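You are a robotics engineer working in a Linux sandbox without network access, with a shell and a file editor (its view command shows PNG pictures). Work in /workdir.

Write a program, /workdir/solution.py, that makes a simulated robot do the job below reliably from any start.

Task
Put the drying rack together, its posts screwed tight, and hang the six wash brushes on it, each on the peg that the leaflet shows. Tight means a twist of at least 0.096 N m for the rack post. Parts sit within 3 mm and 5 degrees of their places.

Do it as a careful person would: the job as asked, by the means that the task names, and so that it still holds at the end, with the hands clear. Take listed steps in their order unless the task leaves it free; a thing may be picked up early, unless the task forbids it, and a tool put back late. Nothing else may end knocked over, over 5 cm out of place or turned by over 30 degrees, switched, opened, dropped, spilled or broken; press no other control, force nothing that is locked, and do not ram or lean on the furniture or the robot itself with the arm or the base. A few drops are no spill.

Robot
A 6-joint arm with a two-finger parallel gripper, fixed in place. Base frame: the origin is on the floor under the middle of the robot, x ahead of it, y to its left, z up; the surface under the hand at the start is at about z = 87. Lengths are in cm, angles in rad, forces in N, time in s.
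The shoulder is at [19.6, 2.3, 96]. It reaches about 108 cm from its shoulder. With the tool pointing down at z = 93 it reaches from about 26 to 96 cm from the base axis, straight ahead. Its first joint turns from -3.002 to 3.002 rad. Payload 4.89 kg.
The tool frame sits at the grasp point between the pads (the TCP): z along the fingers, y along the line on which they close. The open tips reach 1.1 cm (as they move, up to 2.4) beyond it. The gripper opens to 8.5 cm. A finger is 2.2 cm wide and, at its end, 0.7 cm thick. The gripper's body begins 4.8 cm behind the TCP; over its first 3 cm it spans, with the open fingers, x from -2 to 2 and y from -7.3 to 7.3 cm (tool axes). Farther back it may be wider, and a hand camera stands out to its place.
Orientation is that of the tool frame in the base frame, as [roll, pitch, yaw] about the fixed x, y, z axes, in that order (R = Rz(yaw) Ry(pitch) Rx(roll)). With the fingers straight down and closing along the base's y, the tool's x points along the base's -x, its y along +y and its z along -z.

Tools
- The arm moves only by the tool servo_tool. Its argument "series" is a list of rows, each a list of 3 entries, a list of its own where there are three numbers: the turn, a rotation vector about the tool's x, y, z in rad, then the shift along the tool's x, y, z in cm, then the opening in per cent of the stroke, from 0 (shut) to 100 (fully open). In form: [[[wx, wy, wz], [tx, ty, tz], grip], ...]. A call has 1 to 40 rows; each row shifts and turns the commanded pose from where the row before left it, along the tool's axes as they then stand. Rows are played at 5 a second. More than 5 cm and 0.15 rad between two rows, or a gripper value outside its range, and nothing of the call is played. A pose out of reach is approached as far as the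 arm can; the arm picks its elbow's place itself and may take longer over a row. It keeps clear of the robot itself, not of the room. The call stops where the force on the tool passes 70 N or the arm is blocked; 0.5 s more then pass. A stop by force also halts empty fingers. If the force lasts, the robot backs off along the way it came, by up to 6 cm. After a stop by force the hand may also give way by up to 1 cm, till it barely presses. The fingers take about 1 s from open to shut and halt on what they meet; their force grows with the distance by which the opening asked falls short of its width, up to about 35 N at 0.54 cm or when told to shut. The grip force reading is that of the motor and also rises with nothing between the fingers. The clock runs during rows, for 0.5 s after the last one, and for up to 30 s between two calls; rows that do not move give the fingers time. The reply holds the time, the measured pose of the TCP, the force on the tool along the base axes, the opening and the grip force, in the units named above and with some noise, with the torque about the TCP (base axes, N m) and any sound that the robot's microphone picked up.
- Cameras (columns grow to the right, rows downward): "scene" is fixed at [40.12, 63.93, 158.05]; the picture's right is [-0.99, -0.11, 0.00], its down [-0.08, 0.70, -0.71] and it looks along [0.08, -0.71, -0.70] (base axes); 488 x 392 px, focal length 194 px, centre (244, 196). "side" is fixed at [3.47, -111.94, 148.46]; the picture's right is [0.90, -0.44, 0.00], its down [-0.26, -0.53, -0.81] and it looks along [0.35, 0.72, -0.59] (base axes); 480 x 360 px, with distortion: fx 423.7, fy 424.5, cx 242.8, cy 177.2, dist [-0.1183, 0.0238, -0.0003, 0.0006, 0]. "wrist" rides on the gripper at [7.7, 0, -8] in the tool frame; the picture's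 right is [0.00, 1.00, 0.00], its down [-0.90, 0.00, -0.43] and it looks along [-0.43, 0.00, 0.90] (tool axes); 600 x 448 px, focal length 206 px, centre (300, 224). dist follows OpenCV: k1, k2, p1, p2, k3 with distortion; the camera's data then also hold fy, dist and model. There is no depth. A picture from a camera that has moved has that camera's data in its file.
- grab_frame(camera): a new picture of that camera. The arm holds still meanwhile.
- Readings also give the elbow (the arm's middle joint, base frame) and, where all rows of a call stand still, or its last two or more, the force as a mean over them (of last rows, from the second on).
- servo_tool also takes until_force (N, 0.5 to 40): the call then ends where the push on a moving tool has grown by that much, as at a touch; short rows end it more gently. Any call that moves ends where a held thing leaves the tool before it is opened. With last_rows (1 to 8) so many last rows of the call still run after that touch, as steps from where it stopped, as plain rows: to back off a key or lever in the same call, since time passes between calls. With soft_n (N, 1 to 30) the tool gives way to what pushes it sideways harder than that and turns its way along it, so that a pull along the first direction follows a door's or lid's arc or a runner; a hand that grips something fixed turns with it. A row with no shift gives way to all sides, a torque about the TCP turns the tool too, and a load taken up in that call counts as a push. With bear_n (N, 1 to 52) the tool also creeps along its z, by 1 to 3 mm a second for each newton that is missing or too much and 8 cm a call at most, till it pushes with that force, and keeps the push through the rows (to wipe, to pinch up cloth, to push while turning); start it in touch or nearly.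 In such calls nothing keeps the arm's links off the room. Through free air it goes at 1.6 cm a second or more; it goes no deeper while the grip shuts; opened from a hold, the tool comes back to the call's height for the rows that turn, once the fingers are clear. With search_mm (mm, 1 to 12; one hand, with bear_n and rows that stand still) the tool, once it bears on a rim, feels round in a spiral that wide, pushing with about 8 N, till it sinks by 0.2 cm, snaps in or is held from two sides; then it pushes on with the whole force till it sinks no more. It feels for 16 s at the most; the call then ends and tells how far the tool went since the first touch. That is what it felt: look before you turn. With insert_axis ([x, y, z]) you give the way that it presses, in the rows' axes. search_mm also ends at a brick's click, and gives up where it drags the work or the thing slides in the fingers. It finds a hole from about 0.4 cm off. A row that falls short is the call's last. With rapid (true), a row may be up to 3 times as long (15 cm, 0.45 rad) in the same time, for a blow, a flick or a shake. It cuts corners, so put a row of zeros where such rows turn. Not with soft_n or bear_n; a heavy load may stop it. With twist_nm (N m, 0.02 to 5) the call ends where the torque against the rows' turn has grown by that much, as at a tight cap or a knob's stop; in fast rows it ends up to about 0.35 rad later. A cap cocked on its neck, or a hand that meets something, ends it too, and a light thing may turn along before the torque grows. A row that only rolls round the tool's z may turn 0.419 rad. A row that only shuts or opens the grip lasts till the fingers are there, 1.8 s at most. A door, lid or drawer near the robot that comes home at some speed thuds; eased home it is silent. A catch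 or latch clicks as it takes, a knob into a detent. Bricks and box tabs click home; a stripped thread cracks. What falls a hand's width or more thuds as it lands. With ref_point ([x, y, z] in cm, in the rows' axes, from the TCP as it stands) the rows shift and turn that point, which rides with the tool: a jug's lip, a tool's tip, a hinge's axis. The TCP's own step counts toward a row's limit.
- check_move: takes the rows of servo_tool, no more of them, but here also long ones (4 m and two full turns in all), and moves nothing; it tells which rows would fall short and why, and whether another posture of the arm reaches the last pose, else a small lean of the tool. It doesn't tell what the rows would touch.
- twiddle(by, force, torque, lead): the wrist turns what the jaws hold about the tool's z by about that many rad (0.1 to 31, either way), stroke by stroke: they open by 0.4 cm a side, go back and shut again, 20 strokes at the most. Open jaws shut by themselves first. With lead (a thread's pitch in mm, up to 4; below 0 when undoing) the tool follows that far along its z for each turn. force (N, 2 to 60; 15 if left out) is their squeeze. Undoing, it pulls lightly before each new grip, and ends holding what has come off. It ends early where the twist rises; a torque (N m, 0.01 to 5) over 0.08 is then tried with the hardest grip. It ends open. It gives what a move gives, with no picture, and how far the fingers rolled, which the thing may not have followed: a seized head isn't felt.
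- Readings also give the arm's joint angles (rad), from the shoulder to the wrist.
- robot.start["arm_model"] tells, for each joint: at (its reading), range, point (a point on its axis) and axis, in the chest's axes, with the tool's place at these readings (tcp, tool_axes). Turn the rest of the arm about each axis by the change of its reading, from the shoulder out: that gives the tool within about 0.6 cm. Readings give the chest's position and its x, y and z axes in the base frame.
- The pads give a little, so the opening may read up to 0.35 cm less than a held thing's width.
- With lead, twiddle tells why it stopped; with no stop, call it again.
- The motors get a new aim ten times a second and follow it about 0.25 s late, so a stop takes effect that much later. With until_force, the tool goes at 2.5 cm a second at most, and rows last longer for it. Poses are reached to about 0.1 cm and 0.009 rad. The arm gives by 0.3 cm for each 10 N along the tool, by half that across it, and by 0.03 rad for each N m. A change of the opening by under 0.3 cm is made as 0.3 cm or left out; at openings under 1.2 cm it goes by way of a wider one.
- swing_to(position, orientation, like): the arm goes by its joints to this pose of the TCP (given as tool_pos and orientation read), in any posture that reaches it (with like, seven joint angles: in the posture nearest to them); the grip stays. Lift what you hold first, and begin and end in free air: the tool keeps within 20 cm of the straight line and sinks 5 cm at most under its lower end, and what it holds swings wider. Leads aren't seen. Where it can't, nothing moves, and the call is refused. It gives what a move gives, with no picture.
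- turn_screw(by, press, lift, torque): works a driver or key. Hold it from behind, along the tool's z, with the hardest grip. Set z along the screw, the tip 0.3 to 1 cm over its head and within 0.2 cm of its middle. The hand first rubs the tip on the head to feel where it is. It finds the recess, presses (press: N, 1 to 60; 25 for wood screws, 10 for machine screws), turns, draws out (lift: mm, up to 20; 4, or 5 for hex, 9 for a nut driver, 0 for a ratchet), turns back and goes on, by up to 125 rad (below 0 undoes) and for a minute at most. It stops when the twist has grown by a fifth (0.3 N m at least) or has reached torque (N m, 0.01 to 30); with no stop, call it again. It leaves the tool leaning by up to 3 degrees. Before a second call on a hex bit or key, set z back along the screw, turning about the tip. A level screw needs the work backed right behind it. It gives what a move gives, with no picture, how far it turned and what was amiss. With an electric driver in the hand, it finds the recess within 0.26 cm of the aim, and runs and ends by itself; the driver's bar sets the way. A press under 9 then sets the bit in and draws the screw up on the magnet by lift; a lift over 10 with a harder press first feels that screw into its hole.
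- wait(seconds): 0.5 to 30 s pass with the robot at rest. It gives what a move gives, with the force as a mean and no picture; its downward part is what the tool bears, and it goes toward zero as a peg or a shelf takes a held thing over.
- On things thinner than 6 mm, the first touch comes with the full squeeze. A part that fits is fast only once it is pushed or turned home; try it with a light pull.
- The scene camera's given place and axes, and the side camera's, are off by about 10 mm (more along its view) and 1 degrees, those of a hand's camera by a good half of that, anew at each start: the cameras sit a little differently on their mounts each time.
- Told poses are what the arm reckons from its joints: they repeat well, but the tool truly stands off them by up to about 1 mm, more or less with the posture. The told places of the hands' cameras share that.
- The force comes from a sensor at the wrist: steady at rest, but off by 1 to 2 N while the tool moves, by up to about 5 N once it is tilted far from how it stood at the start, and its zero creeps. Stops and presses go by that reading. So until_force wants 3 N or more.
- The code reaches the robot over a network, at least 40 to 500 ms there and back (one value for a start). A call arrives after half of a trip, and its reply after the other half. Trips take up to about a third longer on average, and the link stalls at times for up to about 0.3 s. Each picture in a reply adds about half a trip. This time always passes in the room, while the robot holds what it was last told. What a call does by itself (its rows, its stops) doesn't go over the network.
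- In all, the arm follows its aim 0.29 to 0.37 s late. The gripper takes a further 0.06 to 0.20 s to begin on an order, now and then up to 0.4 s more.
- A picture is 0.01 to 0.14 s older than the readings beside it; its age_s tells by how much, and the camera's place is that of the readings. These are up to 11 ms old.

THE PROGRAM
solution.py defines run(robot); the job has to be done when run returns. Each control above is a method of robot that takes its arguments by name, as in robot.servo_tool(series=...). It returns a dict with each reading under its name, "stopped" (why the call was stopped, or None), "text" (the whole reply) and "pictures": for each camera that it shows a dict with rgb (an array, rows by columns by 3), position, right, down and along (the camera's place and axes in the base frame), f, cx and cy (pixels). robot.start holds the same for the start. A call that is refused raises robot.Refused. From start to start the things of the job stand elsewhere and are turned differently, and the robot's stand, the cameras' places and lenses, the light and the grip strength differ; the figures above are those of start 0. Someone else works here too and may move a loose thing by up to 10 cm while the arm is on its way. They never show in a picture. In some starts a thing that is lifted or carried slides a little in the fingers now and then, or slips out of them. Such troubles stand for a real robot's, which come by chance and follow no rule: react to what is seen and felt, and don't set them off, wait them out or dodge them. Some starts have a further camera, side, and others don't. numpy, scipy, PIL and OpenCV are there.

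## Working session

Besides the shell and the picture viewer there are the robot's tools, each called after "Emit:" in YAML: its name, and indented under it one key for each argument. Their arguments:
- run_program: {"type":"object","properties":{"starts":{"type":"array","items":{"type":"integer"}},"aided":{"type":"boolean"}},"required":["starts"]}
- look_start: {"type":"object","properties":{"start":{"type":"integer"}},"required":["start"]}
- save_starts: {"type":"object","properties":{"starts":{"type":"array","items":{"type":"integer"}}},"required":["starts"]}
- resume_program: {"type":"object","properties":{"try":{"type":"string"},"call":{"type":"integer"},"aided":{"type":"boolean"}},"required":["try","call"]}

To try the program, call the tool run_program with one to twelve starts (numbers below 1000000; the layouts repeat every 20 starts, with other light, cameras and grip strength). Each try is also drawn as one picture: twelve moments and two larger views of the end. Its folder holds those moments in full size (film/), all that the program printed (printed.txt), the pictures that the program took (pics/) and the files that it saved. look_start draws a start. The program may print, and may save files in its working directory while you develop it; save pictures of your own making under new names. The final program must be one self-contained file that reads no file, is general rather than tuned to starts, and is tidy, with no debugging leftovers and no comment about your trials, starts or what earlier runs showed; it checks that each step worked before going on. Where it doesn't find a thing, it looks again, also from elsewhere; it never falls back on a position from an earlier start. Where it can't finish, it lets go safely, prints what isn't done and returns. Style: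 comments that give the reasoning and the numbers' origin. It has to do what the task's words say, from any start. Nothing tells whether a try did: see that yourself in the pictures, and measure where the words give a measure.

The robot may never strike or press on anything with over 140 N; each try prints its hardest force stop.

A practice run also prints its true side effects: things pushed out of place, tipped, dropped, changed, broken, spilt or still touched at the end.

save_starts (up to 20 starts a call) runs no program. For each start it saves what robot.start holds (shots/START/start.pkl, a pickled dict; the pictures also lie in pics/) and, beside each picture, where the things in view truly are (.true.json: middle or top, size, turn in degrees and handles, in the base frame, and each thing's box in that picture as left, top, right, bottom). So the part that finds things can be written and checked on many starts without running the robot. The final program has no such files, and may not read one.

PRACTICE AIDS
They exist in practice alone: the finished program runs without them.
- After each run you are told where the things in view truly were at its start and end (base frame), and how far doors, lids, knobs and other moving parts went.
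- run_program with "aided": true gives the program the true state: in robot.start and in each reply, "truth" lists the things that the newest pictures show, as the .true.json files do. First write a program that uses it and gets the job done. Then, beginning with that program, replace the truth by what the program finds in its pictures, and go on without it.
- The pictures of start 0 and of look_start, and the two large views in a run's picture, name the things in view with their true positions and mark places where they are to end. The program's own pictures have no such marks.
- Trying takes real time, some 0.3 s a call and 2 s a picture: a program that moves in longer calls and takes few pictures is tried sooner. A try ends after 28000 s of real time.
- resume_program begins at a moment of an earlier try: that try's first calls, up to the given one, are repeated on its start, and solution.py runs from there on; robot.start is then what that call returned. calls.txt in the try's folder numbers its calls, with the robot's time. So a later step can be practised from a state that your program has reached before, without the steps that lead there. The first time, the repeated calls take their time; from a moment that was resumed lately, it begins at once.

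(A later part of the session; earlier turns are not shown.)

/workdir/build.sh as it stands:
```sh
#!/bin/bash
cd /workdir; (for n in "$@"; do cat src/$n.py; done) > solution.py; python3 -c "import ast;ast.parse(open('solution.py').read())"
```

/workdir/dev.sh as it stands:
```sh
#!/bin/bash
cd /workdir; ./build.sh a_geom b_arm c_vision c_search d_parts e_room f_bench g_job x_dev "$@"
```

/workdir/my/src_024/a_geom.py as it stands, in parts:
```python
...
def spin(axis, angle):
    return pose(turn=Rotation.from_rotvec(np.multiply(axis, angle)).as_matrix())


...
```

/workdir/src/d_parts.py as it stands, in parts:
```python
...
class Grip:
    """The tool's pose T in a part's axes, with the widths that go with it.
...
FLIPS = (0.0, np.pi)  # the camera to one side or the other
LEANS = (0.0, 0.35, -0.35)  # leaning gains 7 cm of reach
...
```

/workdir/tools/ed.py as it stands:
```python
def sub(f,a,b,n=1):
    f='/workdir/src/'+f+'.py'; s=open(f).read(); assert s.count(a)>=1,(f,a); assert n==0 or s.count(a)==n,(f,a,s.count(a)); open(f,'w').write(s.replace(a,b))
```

```bash
cd /workdir && cat src/a_geom.py src/b_arm.py | head -280; cat src/y10.py src/y12.py src/z_arg.py; grep -n "right dish\|feel\|DROP\|drop" runs/032_start304/printed.txt | cut -c1-200 | head -40
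```

```text
import copy
import itertools

import cv2
import numpy as np
from scipy.linalg import eigh
from scipy.ndimage import gaussian_filter1d, gaussian_gradient_magnitude, maximum_filter, maximum_filter1d
from scipy.optimize import least_squares
from scipy.spatial.transform import Rotation

# ---------------------------------------------------------------------------------------------
# Poses: 4 x 4 matrices, cm and rad.
# ---------------------------------------------------------------------------------------------
X, Y, Z = np.eye(3)
inv = np.linalg.inv
norm = np.linalg.norm


def pose(place=(0, 0, 0), turn=None):
    T = np.eye(4)
    T[:3, 3] = place
    if turn is not None:
        T[:3, :3] = turn
    return T


def shift(x=0.0, y=0.0, z=0.0):
    return pose((x, y, z))


def spin(axis, angle):
    return pose(turn=Rotation.from_rotvec(np.multiply(axis, angle)).as_matrix())


def nudge(step):
    """The small move given as three shifts and a rotation vector."""
    return pose(step[:3], Rotation.from_rotvec(step[3:]).as_matrix())


def step_between(A, B):
    """The step, in A's axes, for which A @ nudge(step) is B."""
    D = inv(A) @ B
    return np.r_[D[:3, 3], Rotation.from_matrix(D[:3, :3]).as_rotvec()]


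def apply(T, points):
    return np.asarray(points, float) @ T[:3, :3].T + T[:3, 3]


def unit(v):
    return v / np.maximum(norm(v, axis=-1, keepdims=True), 1e-9)


def wrap(angle):
    return (angle + np.pi) % (2 * np.pi) - np.pi


def heading(T):
    return np.arctan2(T[1, 0], T[0, 0])


def level(x, y, z, yaw):
    return shift(x, y, z) @ spin(Z, yaw)


def bearing(v):
    return np.arctan2(v[1], v[0])


def apart(A, B):
    return norm(A[:3, 3] - B[:3, 3])


def lean(T):
    """The angle between a pose's z and the vertical."""
    return np.arccos(np.clip(T[2, 2], -1, 1))


def block(low, high, T=np.eye(4)):
    """A box between two corners in T's axes, as its middle's pose and its half sizes."""
    low, high = np.array(low, float), np.array(high, float)
    return T @ pose((low + high) / 2), (high - low) / 2


# Fingers straight down, with the camera on the side of the x axis.
DOWN = spin(X, np.pi)


# ---------------------------------------------------------------------------------------------
# The arm: kinematics, and moves given as poses in the base frame.
# ---------------------------------------------------------------------------------------------
class Trouble(Exception):
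    """A step did not go as it should; the message says what was seen or felt."""


class Missing(Trouble):
    """A thing was looked for all over the desk, and not found."""


class Chain:
    """The six joints, in the posture that the arm starts in: elbow up, wrist not flipped."""

    def __init__(self, start):
        model = start["arm_model"]
        point = np.array(model["point"], float) + start["chest position"]
        axis = np.array(model["axis"], float)
        across = axis[1]

        def in_plane(v):
            return norm(v - across * (v @ across))

        wrist = point[5] + axis[5] * ((point[6] - point[5]) @ axis[5])
        self.foot = point[0]
        self.upper, self.fore = in_plane(point[3] - point[1]), in_plane(point[4] - point[3])
        self.shoulder_side = (point[1] - point[0]) @ across
        self.elbow_side = (point[3] - point[0]) @ across
        self.wrist_side = (wrist - point[0]) @ across
        self.wrist_link = in_plane(wrist - point[4])
        self.hand = norm(np.array(model["tcp"]) + start["chest position"] - wrist)
        self.low, self.high = np.array(model["range"], float)[[0, 1, 3, 4, 5, 6]].T

    def joints(self, T):
        """The joint angles for a pose of the TCP, or None where the arm is too short."""
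        z = T[:3, 2]
        wrist = T[:3, 3] - self.hand * z - self.foot
        radius = np.hypot(wrist[0], wrist[1])
        if radius < self.wrist_side + 1:
            return None
        q1 = np.arctan2(wrist[1], wrist[0]) - np.arcsin(self.wrist_side / radius)
        out, across = self._plane(q1)
        q5 = np.arccos(np.clip(-z @ across, -1, 1))
        link = unit(np.cross(z, across))
        ahead, up = (wrist - self.wrist_link * link) @ out, (wrist - self.wrist_link * link)[2]
        bend = (ahead ** 2 + up ** 2 - self.upper ** 2 - self.fore ** 2) / (2 * self.upper * self.fore)
        if abs(bend) > 1:
            return None
        q3 = np.arccos(bend)
        q2 = np.arctan2(ahead, up) - np.arctan2(self.fore * np.sin(q3), self.upper + self.fore * bend)
        q4 = q2 + q3 - np.arctan2(-link[2], link @ out)
        q6 = np.arctan2(np.cross(-link, T[:3, 0]) @ z, -link @ T[:3, 0])
        return np.array([q1, q2, q3, q4, q5, q6])

    def spare(self, q):
        """How far the joint nearest to its limit is from it."""
        return -1.0 if q is None else min((q - self.low).min(), (self.high - q).min())

    def radius(self, z):
        """How far from the foot the tool gets pointing down at height z, with the elbow bent by 0.4 rad."""
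        stretch = np.cos(0.4 / 2) * (self.upper + self.fore)
        return np.hypot(np.sqrt(stretch ** 2 - (z + self.hand - self.foot[2]) ** 2) + self.wrist_link, self.wrist_side)

    def turn(self, q):
        """The tool's axes at these joint angles."""
        out, across = self._plane(q[0])
        pitch = q[1] + q[2] - q[3]
        link = np.cos(pitch) * out - np.sin(pitch) * Z
        z = np.sin(q[4]) * np.cross(across, link) - np.cos(q[4]) * across
        x = -np.cos(q[5]) * link - np.sin(q[5]) * np.cross(z, link)
        return np.c_[x, np.cross(z, x), z]

    def spheres(self, T, q):
        """Rows of x, y, z and radius that cover the forearm and the wrist."""
        out, across = self._plane(q[0])
        wrist = T[:3, 3] - self.hand * T[:3, 2]
        middle = wrist - self.wrist_link * unit(np.cross(T[:3, 2], across))
        fore_end = middle - (self.wrist_side - self.elbow_side) * across
        elbow = self.foot + self.upper * (np.sin(q[1]) * out + np.cos(q[1]) * Z) + self.elbow_side * across
        links = ((wrist, middle, 3), (middle, fore_end, 4), (fore_end, elbow, 9))
        centres = np.vstack([np.linspace(a, b, count) for a, b, count in links])
        return np.c_[centres, np.full(len(centres), 5.8)]

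    @staticmethod
    def _plane(q1):
        return np.array([np.cos(q1), np.sin(q1), 0]), np.array([-np.sin(q1), np.cos(q1), 0])


STROKE = 8.5  # cm between the open fingers


class Arm:
    """Keeps the readings and the commanded pose, from which the rows of each call go on."""

    def __init__(self, robot):
        self.robot = robot
        self.chain = Chain(robot.start)
        self.read(robot.start)
        self.aim = self.T.copy()
        self.opening = min(100 * self.width / STROKE, 100.0)

    def read(self, reply):
        self.reply = reply
        self.T = pose(reply["tool_pos"], Rotation.from_euler("xyz", reply["orientation"]).as_matrix())
        self.force = np.array(reply["contact_force"], float)
        self.width = float(reply["grip_width"])
        self.stopped = reply.get("stopped") or ""
        self.emptied = "left the tool" in self.stopped
        return reply

    def adopt(self, reply):
        """Take the readings of a call that moved the commanded pose by itself."""
        self.read(reply)
        self.aim = self.T.copy()
        return reply

    def play(self, poses, settle=1, **options):
        """Go through these poses, one a row. True unless the call was stopped."""
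        rows = []
        for T in list(poses) + [poses[-1] if len(poses) else self.aim] * settle:
            step = step_between(self.aim, T)
            rows.append([step[3:].tolist(), step[:3].tolist(), self.opening])
            self.aim = T
        for first in range(0, len(rows), 40):
            self.read(self.robot.servo_tool(series=rows[first:first + 40], **options))
            if self.stopped:
                self.aim = self.T.copy()
                if self.emptied:
                    raise Trouble("it slipped out of the fingers")
                return False
        return True

    def way(self, start, goal, stride=3.0, swing=0.12):
        """Poses along the straight line, turning the way round that the last joint allows."""
        a, b = self.chain.joints(start), self.chain.joints(goal)
        step = step_between(start, goal)
        if norm(step[3:]) < 0.3 or a is None or b is None:
            def turn(s):
                return (start @ nudge(step * s))[:3, :3]
        else:
            def turn(s):
                return self.chain.turn(a + (b - a) * s)
        fine = Rotation.from_matrix([turn(s) for s in np.linspace(0, 1, 13)])
        angle = 12 * (fine[:-1].inv() * fine[1:]).magnitude().max()
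        count = int(np.ceil(max(apart(start, goal) / stride, angle / swing, 1)))
        return [pose(start[:3, 3] + (goal[:3, 3] - start[:3, 3]) * s, turn(s))
                for s in np.arange(1, count) / count] + [goal]

    def route(self, goals, **pace):
        poses = [self.aim]
        for goal in goals:
            poses += self.way(poses[-1], goal, **pace)
        return poses[1:]

    def go(self, *goals, **pace):
        """A move through free air. If it meets something, the hand goes a little way back."""
        poses = [self.aim] + self.route(goals, **pace)
        if not self.play(poses[1:]) or apart(self.T, goals[-1]) > 0.6:
            why = self.stopped or "it fell %.1f cm short" % apart(self.T, goals[-1])
            self.aim = self.T.copy()
            if norm(self.force) > 20 or "force" in why:
                came = poses[:1 + int(np.argmin([norm(step_between(self.T, T) * (1, 1, 1, 20, 20, 20)) for T in poses]))]
                self.play(self.route(came[-2:][::-1], stride=1.0))
            raise Trouble("the arm did not get through: %s" % why.split(";")[0])
        # The arm stands within half a step (0.05 cm, 0.0045 rad) of its aim. Any more is sag or
        # drift, which the next move is to make good.
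        gap, turn = self.T[:3, 3] - self.aim[:3, 3], step_between(self.aim, self.T)[3:]
        self.aim = pose(gap - np.clip(gap, -0.06, 0.06)) @ self.aim @ spin(turn - np.clip(turn, -0.006, 0.006), 1)

    def feel(self, goal, force, stride=0.3):
        """A slow move that ends at a touch. True if it touched."""
        return not self.play(self.route([goal], stride=stride, swing=0.03), until_force=force)

    def fingers(self, width):
        self.opening = float(np.clip(100 * width / STROKE, 0, 100))
        self.play([], settle=2)
        return self.width
def _drops(seed, which, span):
    rng = np.random.default_rng(seed); st = dict(left=None, done=set())
    lift, play = Handler.lift, Arm.play
    def lift2(self, h):
        lift(self, h)
        if self.held in which(self) and id(self.held) not in st['done']:
            st['done'].add(id(self.held)); st['left'] = int(rng.integers(*span)); st['job'] = self
    def play2(self, poses, settle=1, **k):
        if st['left'] is not None and not k:
            if len(poses) > st['left']:
                n = st['left']; st['left'] = None; rows = []; job = st['job']
                for i, T in enumerate(poses[:n + 3]):
                    s = step_between(self.aim, T); self.aim = T
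                    rows.append([s[3:].tolist(), s[:3].tolist(), self.opening if i < n else 100 * (job.grip.width + .5) / STROKE])
                for f in range(0, len(rows), 40): self.read(self.robot.servo_tool(series=rows[f:f + 40]))
                self.emptied = True
                raise Trouble('TEST DROP row %d at %s' % (n, apply(inv(job.desk) @ self.T @ inv(job.hold), job.held.part.middle).round(1)))
            st['left'] -= len(poses)
        elif k: st['left'] = None
        return play(self, poses, settle, **k)
    Handler.lift, Arm.play = lift2, play2
    find = Bench.find
    def find2(self, thing):
        find(self, thing)
        NOTES.append('  found %s %s %s' % (thing.part.name, apply(inv(self.desk), thing.middle).round(1), Rotation.from_matrix((inv(self.desk) @ thing.T)[:3, :3]).as_euler('xyz').round(2)))
    Bench.find = find2
def _work(self):
    _restore(self)
    for _ in range(2):
        self.assemble(); self.attempt("inspect", self.inspect)
        if all(t.seat is not None for t in self.things if t not in (self.base, self.holder)): break
    print('missing', [t.part.name for t in self.things if t.seat is None])
Job.work = _work
def _work(self):
    _restore(self)
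    for _ in range(2):
        self.assemble(); self.attempt("inspect", self.inspect)
        if all(t.seat is not None for t in self.things if t not in (self.base, self.holder)): break
    print('missing', [t.part.name for t in self.things if t.seat is None])
Job.work = _work
_drops(3, lambda j: j.dishes + j.posts + [j.rail] + j.brushes, (2, 9))
21:left dish: TEST DROP row 1 at [-5.8 -1.8  3.7]
88:== right dish #35 cpu 5
97:right dish: TEST DROP row 2 at [ 3.1 -6.9  4.1]
134:right dish: the fingers met something 0.6 cm before the dish
165:right dish: the fingers met something 0.6 cm before the dish
196:right dish: the fingers met something 0.5 cm before the dish
227:right dish: the fingers met something 0.6 cm before the dish
258:right dish: the fingers met something 0.6 cm before the dish
289:right dish: the fingers met something 0.7 cm before the dish
320:right dish: the fingers met something 0.6 cm before the dish
351:right dish: the fingers met something 0.5 cm before the dish
382:right dish: the fingers met something 0.6 cm before the dish
396:== right dish #164 cpu 31
426:right dish: the fingers met something 0.6 cm before the dish
457:right dish: the fingers met something 0.6 cm before the dish
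488:right dish: the fingers met something 0.5 cm before the dish
519:right dish: the fingers met something 0.6 cm before the dish
550:right dish: the fingers met something 0.5 cm before the dish
581:right dish: the fingers met something 0.5 cm before the dish
612:right dish: the fingers met something 0.6 cm before the dish
643:right dish: the fingers met something 0.6 cm before the dish
674:right dish: the fingers met something 0.6 cm before the dish
705:right dish: the fingers met something 0.6 cm before the dish
719:#10 left dish: TEST DROP row 1 at [-5.8 -1.8  3.7]
721:#42 right dish: TEST DROP row 2 at [ 3.1 -6.9  4.1]
723:#56 right dish: the fingers met something 0.6 cm before the dish
725:#69 right dish: the fingers met something 0.6 cm before the dish
727:#82 right dish: the fingers met something 0.5 cm before the dish
729:#95 right dish: the fingers met something 0.6 cm before the dish
731:#108 right dish: the fingers met something 0.6 cm before the dish
733:#121 right dish: the fingers met something 0.7 cm before the dish
735:#134 right dish: the fingers met something 0.6 cm before the dish
737:#147 right dish: the fingers met something 0.5 cm before the dish
739:#160 right dish: the fingers met something 0.6 cm before the dish
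741:#176 right dish: the fingers met something 0.6 cm before the dish
743:#189 right dish: the fingers met something 0.6 cm before the dish
745:#202 right dish: the fingers met something 0.5 cm before the dish
747:#215 right dish: the fingers met something 0.6 cm before the dish
749:#228 right dish: the fingers met something 0.5 cm before the dish
751:#241 right dish: the fingers met something 0.5 cm before the dish
```

```bash
cd /workdir && sed -n 1,80p runs/032_start304/printed.txt | cut -c1-220
```

```text
== turn the base #0 cpu 1
== left dish #0 cpu 1
    #1 servo t65 2  [40.66, -40.89, 117.64] F [-0.3, 0.5, -0.1] w 5.37  
    #2 servo t68 13  [36.31, -64.7, 95.09] F [0.0, 0.2, -0.1] w 5.37  
    #3 view 0
      fit dish v[0] s0.80 l0.88 n227 step [-0.026 -0.027 -0.     0.    -0.    -0.003] mid [ 36.399 -64.726  87.848]
    #4 servo t70 3  [36.33, -64.66, 94.1] F [0.1, 0.2, -0.3] w 5.37  
    #5 servo t73 10 {'until_force': 6.0} [36.33, -64.7, 90.14] F [-0.2, 0.4, 0.1] w 5.37  
    #6 servo t75 2  [36.34, -64.7, 90.16] F [0.0, 0.4, 0.2] w 3.99  
    #7 servo t76 4  [36.36, -64.65, 92.17] F [0.1, 0.1, -0.6] w 3.99  
    #8 servo t78 7  [40.61, -52.9, 93.4] F [-0.3, -0.5, -0.4] w 3.99  
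    #9 view 1
      fit dish v[1] s0.77 l0.70 n208 step [ 0.04   0.08   0.022  0.001 -0.001 -0.004] mid [ 40.585 -52.88   91.111]
      fit dish v[1] s0.76 l0.70 n207 step [ 0.031  0.08   0.008  0.002  0.001 -0.004] mid [ 40.586 -52.888  91.097]
      fit dish v[1] s0.75 l0.70 n202 step [-0.134  0.026 -0.265  0.008  0.038 -0.015] mid [ 40.656 -53.016  90.822]
      fit dish v[1] s0.75 l0.70 n202 step [-0.133  0.026 -0.263  0.008  0.038 -0.015] mid [ 40.656 -53.015  90.824]
      fit base v[1] s0.82 l0.91 n146 step [-0.028 -0.002  0.    -0.     0.     0.004] mid [ 47.352 -58.212  88.598]
      fit base v[1] s0.82 l0.91 n146 step [-0.027 -0.001  0.    -0.     0.     0.004] mid [ 47.352 -58.213  88.598]
      fit base v[1] s0.82 l0.91 n146 step [-0.028 -0.001  0.    -0.     0.     0.004] mid [ 47.353 -58.212  88.598]
    #10 servo t81 2  [45.14, -52.58, 93.01] F [-0.4, 0.2, -0.1] w 4.53  
left dish: TEST DROP row 1 at [-5.8 -1.8  3.7]
    #11 servo t82 2  [45.13, -52.58, 93.01] F [-0.2, 0.1, 0.0] w 5.4  
    #12 servo t84 7  [45.13, -52.54, 98.01] F [0.0, 0.1, -0.2] w 5.4  
    #13 servo t88 13  [44.33, -51.92, 111.77] F [-0.2, 0.0, -0.3] w 5.4  
    #14 view 2
    #15 servo t92 15  [45.74, -51.8, 111.76] F [0.1, 0.1, 0.0] w 5.4  
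    #16 view 3
      fit dish v[2, 3] s0.63 l0.94 n529 step [ 0.165  0.514 -0.798  0.059  0.01   0.019] mid [ 44.641 -52.423  89.922]
      fit dish v[2, 3] s0.83 l0.92 n479 step [-0.107  0.687 -1.233  0.18  -0.006  0.021] mid [ 44.592 -52.712  89.475]
    #17 servo t96 15  [45.16, -52.31, 102.94] F [0.1, -0.2, 0.3] w 5.4  
    #18 view 4
    #19 servo t100 15  [44.92, -53.25, 102.91] F [0.1, 0.3, -0.2] w 5.4  
    #20 view 5
      fit dish v[2, 3, 4, 5] s0.85 l0.92 n1109 step [0.049 0.048 0.064 0.022 0.004 0.001] mid [ 44.57  -52.662  89.543]
      fit dish v[4, 5] s0.86 l0.91 n584 step [ 0.003  0.01   0.004  0.004  0.    -0.   ] mid [ 44.563 -52.66   89.548]
      fit dish v[4, 5] s0.63 l0.91 n548 step [-0.01  -0.133  0.016 -0.    -0.    -0.002] mid [ 44.697 -52.656  89.564]
      fit dish v[4, 5] s0.63 l0.91 n548 step [-0.01  -0.133  0.016 -0.    -0.    -0.002] mid [ 44.697 -52.656  89.564]
      fit post v[2, 3] s0.68 l0.62 n263 step [-0.024  0.037  0.     0.     0.    -0.001] mid [ 48.415 -29.882  97.598]
      fit post v[2, 3] s0.85 l0.18 n78 step [-0.011  0.005 -0.     0.     0.    -0.   ] mid [ 50.145 -23.729  97.598]
      fit holder v[2, 3] s0.72 l0.80 n96 step [-0.007 -0.009  0.     0.    -0.    -0.005] mid [ 49.214 -26.867  88.148]
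      fit dish v[2, 3] s0.83 l0.92 n530 step [-0.031 -0.01   0.002 -0.    -0.    -0.001] mid [ 44.576 -52.689  89.548]
      fit dish v[2, 3] s0.82 l0.96 n439 step [ 0.007 -0.004  0.    -0.    -0.    -0.001] mid [ 37.037 -51.657  87.848]
      fit rail v[2, 3] s0.78 l0.95 n744 step [-0.04   0.017 -0.    -0.    -0.     0.001] mid [ 26.656 -61.963  87.798]
      fit red brush v[2, 3] s0.73 l0.94 n222 step [ 0.054 -0.     0.    -0.    -0.    -0.   ] mid [ 33.181 -29.697  88.548]
      fit yellow brush v[2, 3] s0.76 l0.93 n110 step [-0.01   0.074 -0.     0.     0.    -0.009] mid [ 31.317 -17.372  88.548]
      fit green brush v[2, 3] s0.80 l0.97 n332 step [-0.005 -0.002 -0.    -0.     0.    -0.002] mid [ 34.881 -37.728  88.548]
      fit blue brush v[2, 3] s0.83 l0.95 n224 step [ 0.038  0.034 -0.     0.     0.     0.001] mid [ 32.431 -21.45   88.548]
      fit white brush v[2, 3] s0.71 l0.99 n230 step [ 0.007  0.003 -0.    -0.     0.    -0.005] mid [ 34.66  -33.589  88.548]
      fit black brush v[2, 3] s0.74 l0.89 n224 step [ 0.041  0.034  0.     0.    -0.     0.006] mid [ 33.496 -25.497  88.548]
    #21 servo t103 5  [45.49, -47.56, 96.65] F [0.1, 0.5, -0.2] w 5.4  
    #22 view 6
      fit dish v[6] s0.85 l0.92 n199 step [-0.016 -0.022  0.005 -0.    -0.    -0.001] mid [ 44.587 -52.674  89.548]
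    #23 servo t105 3  [45.38, -48.03, 95.74] F [-0.3, 0.7, -0.3] w 5.4  
    #24 servo t107 9 {'until_force': 6.0} [44.73, -49.44, 92.01] F [-0.1, 0.4, -0.2] w 5.4  
    #25 servo t109 2  [44.73, -49.43, 92.02] F [-0.4, 1.1, 0.1] w 3.99  
    #26 servo t110 4  [44.71, -49.42, 94.01] F [-0.2, 0.6, -0.7] w 3.99  
    #27 servo t112 3  [40.3, -49.83, 93.63] F [0.1, 0.5, -0.5] w 3.99  
    #28 view 7
      fit dish v[7] s0.82 l0.89 n170 step [-0.031  0.049 -0.001  0.004  0.003  0.003] mid [ 40.601 -53.074  91.136]
      fit dish v[7] s0.83 l0.89 n171 step [-0.05   0.052 -0.014  0.01   0.004  0.002] mid [ 40.604 -53.092  91.123]
      fit dish v[7] s0.83 l0.89 n172 step [-0.053  0.052 -0.013  0.009  0.005  0.002] mid [ 40.604 -53.095  91.123]
      fit dish v[7] s0.82 l0.88 n172 step [-0.074  0.052 -0.008  0.009  0.009  0.002] mid [ 40.605 -53.112  91.129]
      fit base v[7] s0.66 l0.97 n211 step [ 0.037 -0.003  0.     0.    -0.    -0.001] mid [ 47.352 -58.248  88.598]
      fit base v[7] s0.65 l0.97 n211 step [ 0.038 -0.003  0.     0.    -0.    -0.001] mid [ 47.351 -58.25   88.598]
      fit base v[7] s0.65 l0.97 n211 step [ 0.038 -0.003  0.     0.    -0.    -0.001] mid [ 47.351 -58.25   88.598]
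    #29 servo t114 3  [44.84, -49.41, 93.28] F [-0.4, 0.9, -0.3] w 3.99  
    #30 view 8
      fit dish v[8] s0.83 l0.88 n170 step [-0.     0.009  0.011  0.003  0.002  0.   ] mid [ 45.139 -52.643  90.785]
      fit dish v[8] s0.83 l0.89 n171 step [ 0.027  0.016  0.012  0.008 -0.002  0.001] mid [ 45.134 -52.62   90.785]
      fit dish v[8] s0.82 l0.88 n172 step [-0.001  0.018  0.017  0.009  0.003  0.   ] mid [ 45.135 -52.644  90.79 ]
      fit dish v[8] s0.83 l0.89 n171 step [ 0.027  0.016  0.012  0.008 -0.002  0.001] mid [ 45.134 -52.62   90.785]
      fit base v[8] s0.66 l0.92 n239 step [-0.006 -0.018  0.    -0.    -0.    -0.001] mid [ 47.334 -58.244  88.598]
      fit base v[8] s0.66 l0.92 n239 step [-0.006 -0.018  0.    -0.    -0.    -0.001] mid [ 47.334 -58.244  88.598]
      fit base v[8] s0.66 l0.92 n239 step [-0.006 -0.018  0.    -0.    -0.    -0.001] mid [ 47.334 -58.244  88.598]
    #31 servo t115 2  [44.86, -49.41, 93.26] F [-0.3, 0.7, -0.2] w 3.99  
      offset [ 0.032 -0.02   1.61 ]
      offset [ 0.032 -0.02   1.61 ]
      offset [ 0.032 -0.02   1.61 ]
    #32 servo t118 12 {'until_force': 9.0} [44.85, -49.41, 91.67] F [-0.4, 0.9, 0.4] w 3.99 stopped in row 12: the force on the tool changed by as much as was ask 
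      offset [ 0.038 -0.036  0.027]
```

```bash
cd /workdir && sed -n 118,136p runs/032_start304/printed.txt | cut -c1-260; grep -n "def tip_reach" -A8 src/*.py; cat tools/log.py | head -70; cat tools/t66.py
```

```text
      fit post v[11, 12] s0.82 l0.58 n122 step [0.048 0.071 0.    0.    0.    0.   ] mid [ 48.488 -29.848  97.598]
      fit post v[11, 12] s0.82 l0.00 n29 step [ 0.071  0.048  0.    -0.    -0.    -0.001] mid [ 50.227 -23.686  97.598]
      fit holder v[11, 12] s0.71 l0.71 n101 step [ 0.017 -0.079  0.     0.    -0.    -0.011] mid [ 49.287 -26.862  88.148]
      fit dish v[11, 12] s0.87 l0.93 n390 step [-0.012  0.011  0.     0.     0.    -0.001] mid [ 38.725 -55.065  87.805]
      fit rail v[11, 12] s0.71 l0.89 n978 step [-0.017  0.044 -0.    -0.    -0.     0.001] mid [ 26.68  -61.989  87.798]
      fit red brush v[11, 12] s0.75 l0.83 n231 step [ 0.107  0.025 -0.     0.     0.     0.002] mid [ 33.232 -29.678  88.548]
      fit yellow brush v[11, 12] s0.00 l0.00 n0 step [0. 0. 0. 0. 0. 0.] mid [ 31.348 -17.501  88.548]
      fit green brush v[11, 12] s0.73 l0.86 n194 step [ 0.032 -0.026  0.    -0.    -0.    -0.01 ] mid [ 34.913 -37.694  88.548]
      fit blue brush v[11, 12] s0.00 l0.00 n0 step [0. 0. 0. 0. 0. 0.] mid [ 32.397 -21.482  88.548]
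      fit white brush v[11, 12] s0.79 l0.94 n211 step [ 0.053  0.009  0.     0.    -0.    -0.005] mid [ 34.704 -33.573  88.548]
      fit black brush v[11, 12] s0.72 l0.89 n128 step [ 0.158  0.152  0.    -0.    -0.     0.002] mid [ 33.589 -25.343  88.548]
    #53 servo t160 10  [38.9, -63.51, 93.77] F [0.2, -0.7, -0.2] w 5.4  
    #54 view 15
      fit dish v[15] s0.93 l0.57 n201 step [-0.04 -0.01  0.    0.   -0.   -0.  ] mid [ 38.747 -55.093  87.805]
    #55 servo t161 2  [38.92, -62.9, 93.05] F [0.1, -0.9, -0.2] w 5.4  
    #56 servo t164 9 {'until_force': 6.0} [38.84, -60.65, 90.47] F [-0.3, -1.2, 0.1] w 5.4 stopped in row 9: the force on the tool changed by as much as was aske 
right dish: the fingers met something 0.6 cm before the dish
    #57 servo t166 6  [38.87, -63.88, 94.28] F [0.1, -0.6, -0.6] w 5.4  
    #58 servo t169 14  [38.04, -54.36, 111.69] F [0.0, 0.1, -0.4] w 5.4  
src/c_vision.py:118:def tip_reach(width):
src/c_vision.py-119-    """How far the finger tips stand beyond the TCP: they swing on 5.7 cm links."""
src/c_vision.py-120-    return -3.25 + np.sqrt(5.65 ** 2 - min(max(width / 2 - 0.6, -0.6), 3.7) ** 2)
src/c_vision.py-121-
src/c_vision.py-122-
src/c_vision.py-123-def gripper_blocks(width):
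src/c_vision.py-124-    """Convex blocks, in the tool's axes, that cover what the camera sees of the gripper."""
src/c_vision.py-125-    half, tip = width / 2, tip_reach(width)
src/c_vision.py-126-    blocks = [np.vstack([box((-1.9, 1.9), (-1.7, 1.7), (-5.2,)), box((-2.0, 2.6), (-3.2, 3.2), (-6.3,)),
from dev import *
L=load('a_geom','b_arm','c_vision','c_search','d_parts','e_room','f_bench','g_job'); globals().update(L)
class Fake:
    def __init__(s,start): s.start=start
def open_log(run,start=None):
    import re
    run=glob.glob('/workdir/runs/%s*'%run)[0]
    G=pickle.load(open(run+'/log.pkl','rb'))
    n=int(re.search(r'start(\d+)',run).group(1))%20
    job=Job(Fake(pickle.load(open('/workdir/shots/%d/start.pkl'%n,'rb'))))
    job.lens=Lens(G[0]['told']); job.G=G
    if int(run.split('/')[-1][:3])<=18:
        D=shift(z=-.05)
        for g in G:
            g['desk']=D@g['desk']; st=[]
            for k,(T,lost,seat) in enumerate(g['state']):
                if T is not None and seat is None and k!=g['held']: T=D@T
                if seat is not None: seat=shift(z=-.05 if k>=6 else .05)@seat
                st.append((T,lost,seat))
            g['state']=st
    return job
def view_of(job,n):
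    g=job.G[n]
    v=View(dict(rgb=cv2.imdecode(g['jpg'],1),f=g['f'],cx=g['centre'][0]+.5,cy=g['centre'][1]+.5),g['hand'],g['width'],job.lens); v.n=n; v.truth=g['truth']
    return v
def restore(job,n):
    g=job.G[n]
    job.lens.mount=g['mount']; job.lens.doubt_px=g['doubt_px']; job.desk=g['desk']; job.fixtures=list(g['fixtures'])
    for t,(T,lost,seat) in zip(job.things,g['state']): t.T,t.lost,t.seat=T,lost,seat
    job.held=job.things[g['held']] if g['held'] is not None else None; job.hold=g['hold']
    if g['grip']:
        job.grip=Grip((0,0,0),1,1); vars(job.grip).update(g['grip'])
    job.arm.T=g['hand'].copy(); job.arm.aim=g['hand'].copy(); job.arm.width=g['width']
    return view_of(job,n)
def show(job,v,things,**k):
    return draw(L,v.behind([]),[],**k) if not things else _show(job,v,things,**k)
def _show(job,view,things,k=3,pad=20,label=None,gamma=1,crop=True):
    im=cv2.resize(np.clip(255*(view.rgb[:,:,::-1]/255)**gamma,0,255).astype(np.uint8),None,fx=k,fy=k,interpolation=cv2.INTER_CUBIC); allp=[]
    for th in things:
        th,T=th if isinstance(th,tuple) else (th,th.T)
        v=view.behind(job.blocks(th,*[o for o in job.things if o.lost]))
        t=Trace(th.part.edges,T,v,3)
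        if not t.count: continue
        o,s=t.nearest(0.7); allp.append(t.uv)
        for p,oo,ss in zip(t.uv,o,s):
            cv2.circle(im,tuple(np.rint(((p+0.5)*k-0.5)*8).astype(int)),7,(0,255,0) if abs(oo)<0.6 and ss>0.3 else (255,0,255),-1,cv2.LINE_AA,3)
    if crop and allp:
        p=np.vstack(allp); a=np.maximum(p.min(0)-pad,0).astype(int)*k; b=(p.max(0)+pad).astype(int)*k
        im=im[a[1]:b[1],a[0]:b[0]].copy()
    cv2.putText(im,label or 'v%d'%view.n,(5,18),0,.55,(0,255,255),2)
    return im
from log import *
job=open_log('032_start304'); ims=[]
for n,g in enumerate(job.G):
    if 35<g['call']<57:
        print(n,g['call'],[t for t in g['truth'] if 'dish' in t['name']])
        v=restore(job,n); ims.append(show(job,v,[job.dishes[1]],k=3,pad=40))
tile(ims,'/workdir/my/s.png',1500)
```

```bash
cd /workdir && sed -n 116,140p src/c_vision.py; cat src/f_bench.py
```

```text
def tip_reach(width):
    """How far the finger tips stand beyond the TCP: they swing on 5.7 cm links."""
    return -3.25 + np.sqrt(5.65 ** 2 - min(max(width / 2 - 0.6, -0.6), 3.7) ** 2)


def gripper_blocks(width):
    """Convex blocks, in the tool's axes, that cover what the camera sees of the gripper."""
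    half, tip = width / 2, tip_reach(width)
    blocks = [np.vstack([box((-1.9, 1.9), (-1.7, 1.7), (-5.2,)), box((-2.0, 2.6), (-3.2, 3.2), (-6.3,)),
                         box((-2.0, 3.7), (-3.7, 3.7), (-9.0,))])]
    for side in (1, -1):
        flip = np.array([1, side, 1])
        pad = box((-1.1, 1.1), (half, half + 0.75), (tip - 3.8, tip))
        back = np.vstack([box((-0.8, 0.8), (half + 0.5, half + 1.25), (tip - 0.8,)),
                          box((-1.3, 1.3), (half + 0.3, half + 2.2), (tip - 3.8,))])
        knuckle = box((-1.5, 1.5), (half + 0.1, half + 3.0), (tip - 5.2, tip - 3.7))
        links = np.vstack([box((-1.9, 1.9), (half + 0.1, half + 3.0), (tip - 4.9,)),
                           box((-1.9, 1.9), (0.6, 7.0), (-8.5,))])
        blocks += [block * flip for block in (pad, back, knuckle, links)]
    return blocks


class Edges:


# ---------------------------------------------------------------------------------------------
# The bench: what is known to be where, how to get about, and how to look for things.
# ---------------------------------------------------------------------------------------------
# A doubt of a pose is four numbers: sideways and up in cm, tilt and turn in rad. One view tells
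# little about depth, so a thing whose height is known is fitted in its plane only.
IN_PLANE = (0.4, 0.0, 0.0, 0.04)
TABLE = 87.0  # the height that the task gives; a touch finds it exactly


def raised(T, height):
    return shift(z=height) @ T


class Thing:
    def __init__(self, part):
        self.part = part
        self.T = None  # where it was last seen
        self.lost = True  # it isn't known to be there now
        self.seat = None  # its pose in the base's axes, once it is seen in its place
        self.tight = False  # of a post: the twist was felt
        self.tried = []  # the grips that it has been taken by
        self.missed = []  # the places on it where the fingers have failed since it was last held

    @property
    def middle(self):
        return apply(self.T, self.part.middle)


class Bench:
    def __init__(self, robot):
        self.robot, self.arm = robot, Arm(robot)
        self.lens = None
        self.base, self.rail, self.holder = Thing(BASE), Thing(RAIL), Thing(HOLDER)
        self.dishes, self.posts = [Thing(DISH), Thing(DISH)], [Thing(POST), Thing(POST)]
        self.brushes = [Thing(part) for part in BRUSHES]
        self.things = [self.base, *self.posts, self.holder, *self.dishes, self.rail, *self.brushes]
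        self.flat = [*self.dishes, self.rail, *self.brushes]  # these are long in x, and can land on edge
        self.held = self.grip = self.hold = None  # the thing in the hand, and the tool in its axes
        # The desk's axes are those of the base as first found, with y toward the leaflet. Until
        # then the whole table counts as filled to the leaflet's height, 26.5 cm.
        self.desk = shift(z=TABLE)
        self.fixtures = [block((-200, -200, -50), (200, 200, 27.5), self.desk)]
        self.rest_bars = {}

    @property
    def table(self):
        return self.desk[2, 3]

    def on_table(self, T):
        return level(*T[:2, 3], self.table, heading(T))

    def inward(self, place):
        """The heading from a place to the arm's foot: the camera's easiest side."""
        return bearing(self.arm.chain.foot[:2] - place[:2])

    def outward(self, place, angle):
        """The turn that leans the fingers at a place away from the foot, and so brings the wrist nearer."""
        return spin(apply(spin(Z, self.inward(place)), Y), angle)

    def from_front(self, place):
        """The side, counted from the inward one, that is the desk's front."""
        return wrap(heading(self.desk) - np.pi / 2 - self.inward(place))

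    # Getting about.

    def blocks(self, *without):
        return [one for thing in self.things if thing.T is not None and thing not in without
                for one in thing.part.blocks(thing.T)]

    def room(self, *without, width=None, loaded=True):
        """The room without some things; leaving out the base leaves out what sits on it."""
        if self.base in without:
            without += tuple(thing for thing in self.things if thing.seat is not None)
        load = frame_points(self.held.part.blocks(inv(self.hold))) if self.held and loaded else None
        blocks = self.fixtures + sum(self.rest_bars.values(), []) + self.blocks(self.held, *without)
        return Room(self.arm, blocks, load, width)

    def way_to(self, goal):
        foot = self.arm.chain.foot
        middle = bearing(goal[:3, 3] + self.arm.aim[:3, 3] - 2 * foot)
        stations = [apply(self.desk, (0, -12, 0))[:2], foot[:2] + 50 * np.array([np.cos(middle), np.sin(middle)])]
        return self.room().path(self.arm.aim, goal, self.table + np.array([6, 8, 11, 15, 20, 25, 31]), stations)

    def travel(self, goal, **pace):
        way = self.way_to(goal)
        if way is None:
            raise Trouble("no clear way leads to %s" % np.round(goal[:3, 3]))
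        self.arm.go(*way, **pace)

    # Looking.

    def snap(self):
        picture = self.robot.grab_frame(camera="wrist")["pictures"]["wrist"]
        if self.lens is None:
            self.lens = Lens(inv(self.arm.T) @ told_camera(picture))
        # The picture's axes are given more finely than the tool's angles.
        hand = pose(self.arm.T[:3, 3], (told_camera(picture) @ inv(self.lens.told))[:3, :3])
        if self.held:
            self.held.T = hand @ inv(self.hold)
        return View(picture, hand, self.arm.width, self.lens)

    def view_from(self, goal):
        """A view from this pose, or from as near to it as an empty hand gets. None if no way leads there."""
        way = self.way_to(goal)
        if way is None:
            return None
        try:
            self.arm.go(*way)
        except Trouble:
            if self.held:
                raise
        return self.snap()

    def look(self, target, distance, sides, tilt=0.0, most=1):
        """Views of a place from the first `most` of these sides that the arm can get to. The
        sides count from the inward one; where the arm is too short, the hand leans outward."""
        views, inward = [], self.inward(target)
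        for side in sides:
            room = self.room()
            turns = (self.outward(target, away) @ hand_turn(inward + side, tilt) for away in (0.0, 0.2, 0.4, 0.6))
            poses = (gaze(self.lens.mount, target, turn, distance) for turn in turns)
            taken = (self.view_from(T) for T in poses if room.gap(T, raised(T, -2)) > 2.0)
            views += itertools.islice(filter(None, taken), 1)
            if len(views) == most:
                break
        return views

    def measure(self, thing, T, views, doubt, pivot=None):
        """Fit a thing near T. The doubt holds about its middle, or, as six numbers, in the axes
        of a given pivot. The posts and the rail, once seated, count as part of the base."""
        part = thing.part
        if pivot is None:
            pivot, doubt = pose(part.middle, T[:3, :3].T), np.array(doubt)[[0, 0, 1, 2, 2, 3]]
        places = {other: other.T for other in self.things if not other.lost or other is self.base}
        places.update({other: T @ other.seat for other in self.things if thing is self.base and other.seat is not None})
        places[thing] = T
        joined = [other for other in (*self.posts, self.rail) if thing is self.base and other.seat is not None]
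        pairs = []
        for piece in [thing] + joined:
            edges = Edges(moved(inv(T @ pivot) @ places[piece], piece.part.edges.table))
            screens = sum((other.part.blocks(place) for other, place in places.items() if other is not piece), [])
            pairs += [(edges, view.behind(screens)) for view in views]
        found = fit(pairs, T @ pivot, doubt)
        found.T = found.T @ inv(pivot)
        paint = apply(found.T, part.paint)
        agree = [one for _, view in pairs[:len(views)]
                 for one in part.likeness(tone(view.colours(paint)) - view.wood)[view.shows(paint)]]
        found.likeness = np.sum(agree) / max(len(agree), 4)
        return found

    def follow(self, thing, T, views, doubts, pivot=None):
        """Fit a thing under ever wider doubts. It counts as having moved farther only if that
        fits clearly better: the fits of a thing that stood still differ by up to 0.07, or a few points."""
        best = None
        for doubt in doubts:
            found = self.measure(thing, T, views, doubt, pivot)
            if best is None or (found.score > best.score + 0.08 and found.hits > best.hits + 6):
                best = found
        return best

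    def settle(self, thing, T):
        """Note where a thing is. What sits on the base goes with it, and a brush that lies at
        the rest's height tells where the rest's bars are."""
        thing.T, thing.lost = T, False
        for other in self.things:
            if thing is self.base and other.seat is not None:
                other.T = T @ other.seat
        if thing in self.brushes and lean(T) < 0.03 and abs(T[2, 3] - self.table - ON_REST) < 0.15:
            self.rest_bars.setdefault(thing, [block(low, high, T) for low, high in REST_BARS])

    def plausible(self, thing, T):
        """On the desk, not one of the leaflet's drawings, and not in the place of its twin."""
        middle = apply(T, thing.part.middle)
        x, y, _ = apply(inv(self.desk), middle)
        twins = [other for other in self.things if other.part is thing.part and other is not thing and not other.lost]
        return (-55 < x < 35 and -35 < y < (5.5 if abs(x) < 18 else 28)
                and all(norm((twin.middle - middle)[:2]) > 1.7 for twin in twins))

    def spot(self, thing, views, centre, half, rests, doubt=IN_PLANE):
        """The fits that a search of these views leads to, best first. A rest of None is upright."""
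        fits = []
        for rest in rests:
            if rest is None:
                places = search_standing(0.99, self.table + 4, self.table + 16, views, centre, half)
                guesses = [shift(x, y, self.table + HOLDER_TOP) for x, y in places]
            else:
                guesses = search_lying(thing.part, raised(rest, self.table), views, centre, half)
            guesses = [T for T in guesses if self.plausible(thing, T)][:6]
            fits += [self.measure(thing, T, views, doubt) for T in guesses]
        return sorted((found for found in fits if self.plausible(thing, found.T)), key=lambda found: -found.merit)

    # Finding the desk, and the camera's true place.

    def sight_base(self, view, centre, half):
        """The base as one view shows it, while the camera's place is still in doubt."""
        guesses = search_lying(BASE, shift(z=self.table), [view], centre, half)[:4]
        fits = []
        for T in guesses + [self.base.T] * (not self.base.lost):
            T = self.measure(self.base, T, [view], (1.2, 2.0, 0.015, 0.03)).T
            fits.append(self.measure(self.base, T, [view], (0.1, 0.1, 0.1, 0.01, 0.01, 0.01), np.eye(4)))
        return max([found for found in fits if found.count > 200], key=lambda found: found.merit, default=Fit(None))

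    def sweep(self, direction):
        """A view outward from 50 cm off the foot, high over whatever stands on the table."""
        place = self.arm.chain.foot * (1, 1, 0) + (50 * np.cos(direction), 50 * np.sin(direction), self.table + 31)
        return self.view_from(pose(place) @ hand_turn(direction + np.pi, -0.35))

    def find_desk(self):
        foot = self.arm.chain.foot
        swing = PAST_MAST - self.arm.reply["joint angles"][0]
        if swing > 0:  # with its elbow caught behind the mast, the arm can't rise
            self.arm.go(pose(foot) @ spin(Z, swing) @ pose(-foot) @ self.arm.T)
        first = bearing(self.arm.T[:3, 3] - foot)
        self.base.lost = True
        for swing in (0.0, 0.5, -0.5, 1.0, -1.0, 1.5, -1.5, 2.0, -2.0):
            view = self.sweep(first + swing)
            if view is None:
                continue
            eye, along = view.camera[:3, 3], view.camera[:3, 2]
            found = self.sight_base(view, eye + along * (self.table - eye[2]) / along[2], 45)
            if found.merit > 0.45:
                view = self.sweep(bearing(found.T[:3, 3] - foot)) or view
                found = self.sight_base(view, found.T[:3, 3], 20)
            if found.merit > 0.55:
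                break
        else:
            raise Trouble("the rack's base is nowhere to be seen")
        # Bare table shows in front of the base, and the leaflet behind it.
        T = self.on_table(found.T)
        patch = box(np.linspace(-12, 12, 25), np.linspace(-20, -7, 14), (0,))

        def woodiness(desk):
            places = apply(desk, patch)
            hue = (tone(view.colours(places)) - view.wood)[view.shows(places), 1:]
            return np.sum(norm(hue, axis=1) < 0.07) / max(len(hue), 20)

        self.set_desk(max((T, T @ spin(Z, np.pi)), key=woodiness))
        self.settle(self.base, T)
        self.calibrate_camera()

    def set_desk(self, desk):
        """Box in the table, the wall and the leaflet, which leans back at 53 degrees from just
        behind the base. Until the survey, all to the left of the base counts as high as a post."""
        self.desk = desk
        self.fixtures = [block((-200, -32, -50), (200, 40, 0), desk), block((-200, 28, 0), (200, 60, 100), desk),
                         block((-27, 0, -20), (27, 36, 0), desk @ shift(y=6) @ spin(X, np.radians(53))),
                         block((-55, -14, 0), (-16, 30, 20.5), desk)]

    def calibrate_camera(self):
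        """Sight the base from several sides, tilts and distances; from afar first, as the
        camera's error may put the base 3 cm from where it seems to be."""
        base, views = self.base, []
        for distance, tilt, sides, most in ((32, 0.0, (0, 1.6, -1.6, 0.9, -0.9), 3), (28, 0.45, (0.3, -0.8, 1.2), 1),
                                            (18, 0.0, (-1.2, 1.2, 0, 2.0, -2.0), 2), (18, 0.45, (0.8, -0.5, 0), 1),
                                            (20, -0.25, (0, 0.8, -0.8), 1)):
            new = self.look(base.middle - 3 * self.desk[:3, 1], distance, sides, tilt, most)
            sightings = [(view, self.sight_base(view, base.middle, 16)) for view in new]
            sightings = self.sight_again(views, 0.4) + [pair for pair in sightings if pair[1].merit > 0.55]
            views = [view for view, _ in sightings]
            if len(sightings) >= 2:
                last = sightings[-1][1].T
                self.settle(base, calibrate(self.lens, level(*last[:2, 3], base.T[2, 3], heading(last)), sightings)[0])
                self.desk = raised(self.desk, base.T[2, 3] - self.table)
        self.lens.doubt_px = 4
        sightings = self.sight_again(views, 0.2)
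        T, agreeing = calibrate(self.lens, base.T, sightings) if len(sightings) >= 5 else (None, 0)
        if agreeing < 5:
            self.lens, self.desk = Lens(self.lens.told), raised(self.desk, TABLE - self.table)
            raise Trouble("only %d views of the base agree" % agreeing)
        self.settle(base, T)
        self.set_desk(T if T[:3, 1] @ self.desk[:3, 1] > 0 else T @ spin(Z, np.pi))
        # The views leave the height in doubt by 0.2 cm, and with it the camera's own; a touch doesn't.
        self.settle(base, calibrate(self.lens, raised(T, self.touch_base()), sightings, 0.01)[0])
        self.set_desk(base.T if base.T[:3, 1] @ self.desk[:3, 1] > 0 else base.T @ spin(Z, np.pi))

    def sight_again(self, views, doubt):
        fits = [fit([(BASE.edges, view)], self.base.T, np.repeat([doubt, doubt / 40], 3)) for view in views]
        return [(view, found) for view, found in zip(views, fits) if found.merit > 0.55]

    def touch_base(self):
        """How much higher than it looks a light touch finds the base's top, between the studs."""
        tips = tip_reach(self.arm.fingers(1.4))
        place = apply(self.base.T, (0, STUDS[0][1], BASE_TOP + tips))
        room, poses = self.room(), (pose(place) @ hand_turn(self.inward(place) + side) for side in ROUND)
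        at = next((T for T in poses if room.gap(raised(T, 1.5), raised(T, 4)) > 1.0), None)
        if at is None:
            return 0.0
        self.travel(raised(at, 1.5))
        touched = self.arm.feel(raised(at, -0.8), 4.0, stride=0.15)
        higher = self.arm.T[2, 3] - at[2, 3]
        self.arm.go(raised(at, 4))
        if not touched or higher > 0.7:
            raise Trouble("the base's top is not felt where it is seen")
        return higher

    # Finding the things.

    def overview(self, side=0.0):
        """Views of the desk's middle and of its left, from 40 cm and from the front."""
        views = []
        for place, swing in (((-2, -10, 0), 0.0), ((-26, -8, 0), 0.0), ((-18, -6, 0), -1.0)):
            target = apply(self.desk, place)
            front = self.from_front(target) + swing + side
            views += self.look(target, 40, (front, front + 0.5, front - 0.5, 0.0))
        return views

    def review(self, views, centre, half):
        """Check the loose things that these views show, and search them for those that are missing."""
        loose = [thing for thing in self.things if thing.seat is None and thing not in (self.base, self.held)]
        for thing in loose:
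            if not thing.lost:
                found = self.measure(thing, thing.T, views, IN_PLANE)
                thing.lost = found.count > 100 and not found.good
        for thing in loose:
            if thing.lost:
                rest = None if thing in self.posts else shift(z=ON_REST) if thing in self.brushes else np.eye(4)
                fits = self.spot(thing, views, centre, half, [rest])
                if fits and fits[0].merit > 0.52:
                    self.settle(thing, fits[0].T)

    def survey(self):
        self.review(self.overview(), apply(self.desk, (-12, -8, 0)), 36)
        for post in self.posts:
            if post.lost:
                self.find(post)
        # Behind the posts, 6 cm or more from them, stands a jar that is 18 cm high.
        behind = max(apply(inv(self.desk), post.middle)[1] for post in self.posts) + 5.0
        self.fixtures[-1] = block((-55, behind, 0), (-22, 30, 18.2), self.desk)
        for twins in (self.dishes, self.posts):
            twins.sort(key=lambda thing: np.inf if thing.lost else thing.middle @ self.desk[:3, 0])

    def find(self, thing):
        """Look for a thing that may not be where it was: first round there, then all over the desk."""
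        part = thing.part
        rests = [raised(rest, z) for rest in part.rests for z in (0.0, 1.3)] + [None] * (part is POST)
        for attempt in range(4):
            if attempt % 2 == 0 and thing.T is not None:
                centre, half = np.r_[thing.middle[:2], self.table], 22
                views = self.look(centre, 34, np.array([0.8, -0.8, 0, 0.4, -0.4]) + 0.3 * attempt, -0.1, 2)
            else:
                centre, half = apply(self.desk, (-10, -5, 0)), 42
                views = self.overview(0.35 * (attempt - 1))
            if not views:
                continue
            fits = []
            if thing.T is not None:
                fits = [self.follow(thing, thing.T, views, [(far, far, 0.1 * far, 0.1 * far) for far in (0.5, 1.2)])]
            if not fits or fits[0].merit < 0.58:
                fits += self.spot(thing, views, centre, half, rests, (0.6, 0.8, 0.1, 0.05))
            guesses = [found.T for found in sorted(fits, key=lambda found: -found.merit) if found.merit > 0.2]
            for _ in range(2):
                if not guesses:
                    break
                thing.T = guesses[0]
                near = [norm(apply(T, part.middle) - thing.middle) < 6 for T in guesses]
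                tilt = -0.25 if thing.middle[2] < self.table + 5 else -0.5
                close = self.look(thing.middle, 22, (0.8, -0.8, 0, 1.6, -1.6), tilt, 2) or views
                found = self.tumbled(thing, list(itertools.compress(guesses, near))[:3], views, close)
                if found.merit > 0.5:
                    self.settle(thing, self.levelled(thing, found, close).T)
                    return self.review(views, centre, half)
                guesses = [T for T, tried in zip(guesses, near) if not tried]
        raise Missing("the %s is nowhere to be seen" % part.name)

    def tumbled(self, thing, guesses, views, close):
        """Fit a thing that may have fallen on or against something: as guessed, and unless that
        fits well, also rolled and pitched."""
        best, middle = Fit(None), pose(thing.part.middle)
        for pitch, roll in itertools.product((0, 0.3, -0.3), (0, 0.5, -0.5, 1.0, -1.0)):
            for T in guesses:
                start = T @ middle @ spin(Y, pitch) @ spin(X, roll) @ inv(middle)
                found = self.measure(thing, start, views + close, (0.5, 0.8, 0.2, 0.05))
                found = self.measure(thing, found.T, close, (0.2, 0.2, 0.05, 0.02))
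                if found.merit > best.merit + 0.03:
                    best = found
            if best.merit > 0.62 or thing not in self.flat:
                break
        return best

    def levelled(self, thing, found, views):
        """The same fit with the thing lying flat or standing upright, unless that fits worse."""
        if thing is self.base and found.T[2, 3] < self.table + 0.35:  # on a dish it would be 0.65 higher
            return Fit(self.on_table(found.T))
        middle = pose(apply(found.T, thing.part.middle))
        for rest in [np.eye(4), *thing.part.rests]:
            up = found.T[:3, :3] @ rest[2, :3]
            if up[2] > 0.97:
                T = middle @ spin(unit(np.cross(up, Z)), np.arccos(min(up[2], 1))) @ inv(middle) @ found.T
                flat = self.measure(thing, T, views, (0.15, 0.15, 0.0, 0.02))
                if flat.merit > found.merit - 0.03:
                    return flat
        return found
```

```bash
cd /workdir && cp -r src my/src_032 && cd tools && python3 - <<'E'
from ed import sub
sub('e_room','''    finger += [(0, half + 1.0, tip - 2.6, 1.2), (0, half + 1.5, tip - 4.5, 1.8),
''','''    finger += [(x, half + 0.65, tip - 1.45, 0.6) for x in (-0.4, 0.4)]  # the rib on its back
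    finger += [(0, half + 1.0, tip - 2.6, 1.2), (0, half + 1.5, tip - 4.5, 1.8),
''')
sub('d_parts','''# Dish: origin under its middle, x along it. The tips stay above the recess's 0.7 cm deep wall.
''','''# Dish: origin under its middle, x along it. It is held across its width, or, where the fingers
# don't fit round it, by one of its walls. The tips stay above the recess, which is 0.7 cm deep.
''')
sub('d_parts','''    [Grip((x, 0, 0.9), 4.0, 5.4, lean, flip, shut=3.6) for x in (0, 2.5, -2.5) for lean in LEANS for flip in FLIPS],
''','''    [Grip((x, 0, 0.9), 4.0, 5.4, lean, flip, shut=3.6) for x in (0, 2.5, -2.5) for lean in LEANS for flip in FLIPS]
    + [Grip((0, y, 0.9), 0.25, 1.6, lean, flip, frame=spin(Z, k * np.pi / 2))
       for k, y in ((0, 1.87), (2, 1.87), (1, 5.37), (3, 5.37)) for lean in (0, 0.2, -0.2) for flip in FLIPS],
''')
E
cd .. && python3 tools/mkresume.py 032_start304 44 && ./dev.sh z_res y12 && sed -n 70,78p runs/032_start304/calls.txt | cut -c1-160
```

```text
70 129.8 s servo_tool
71 131.3 s servo_tool
72 133.2 s servo_tool
73 134.7 s servo_tool
74 136.8 s servo_tool
75 139.9 s servo_tool
76 140.0 s grab_frame
77 143.9 s servo_tool
78 143.9 s grab_frame
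```

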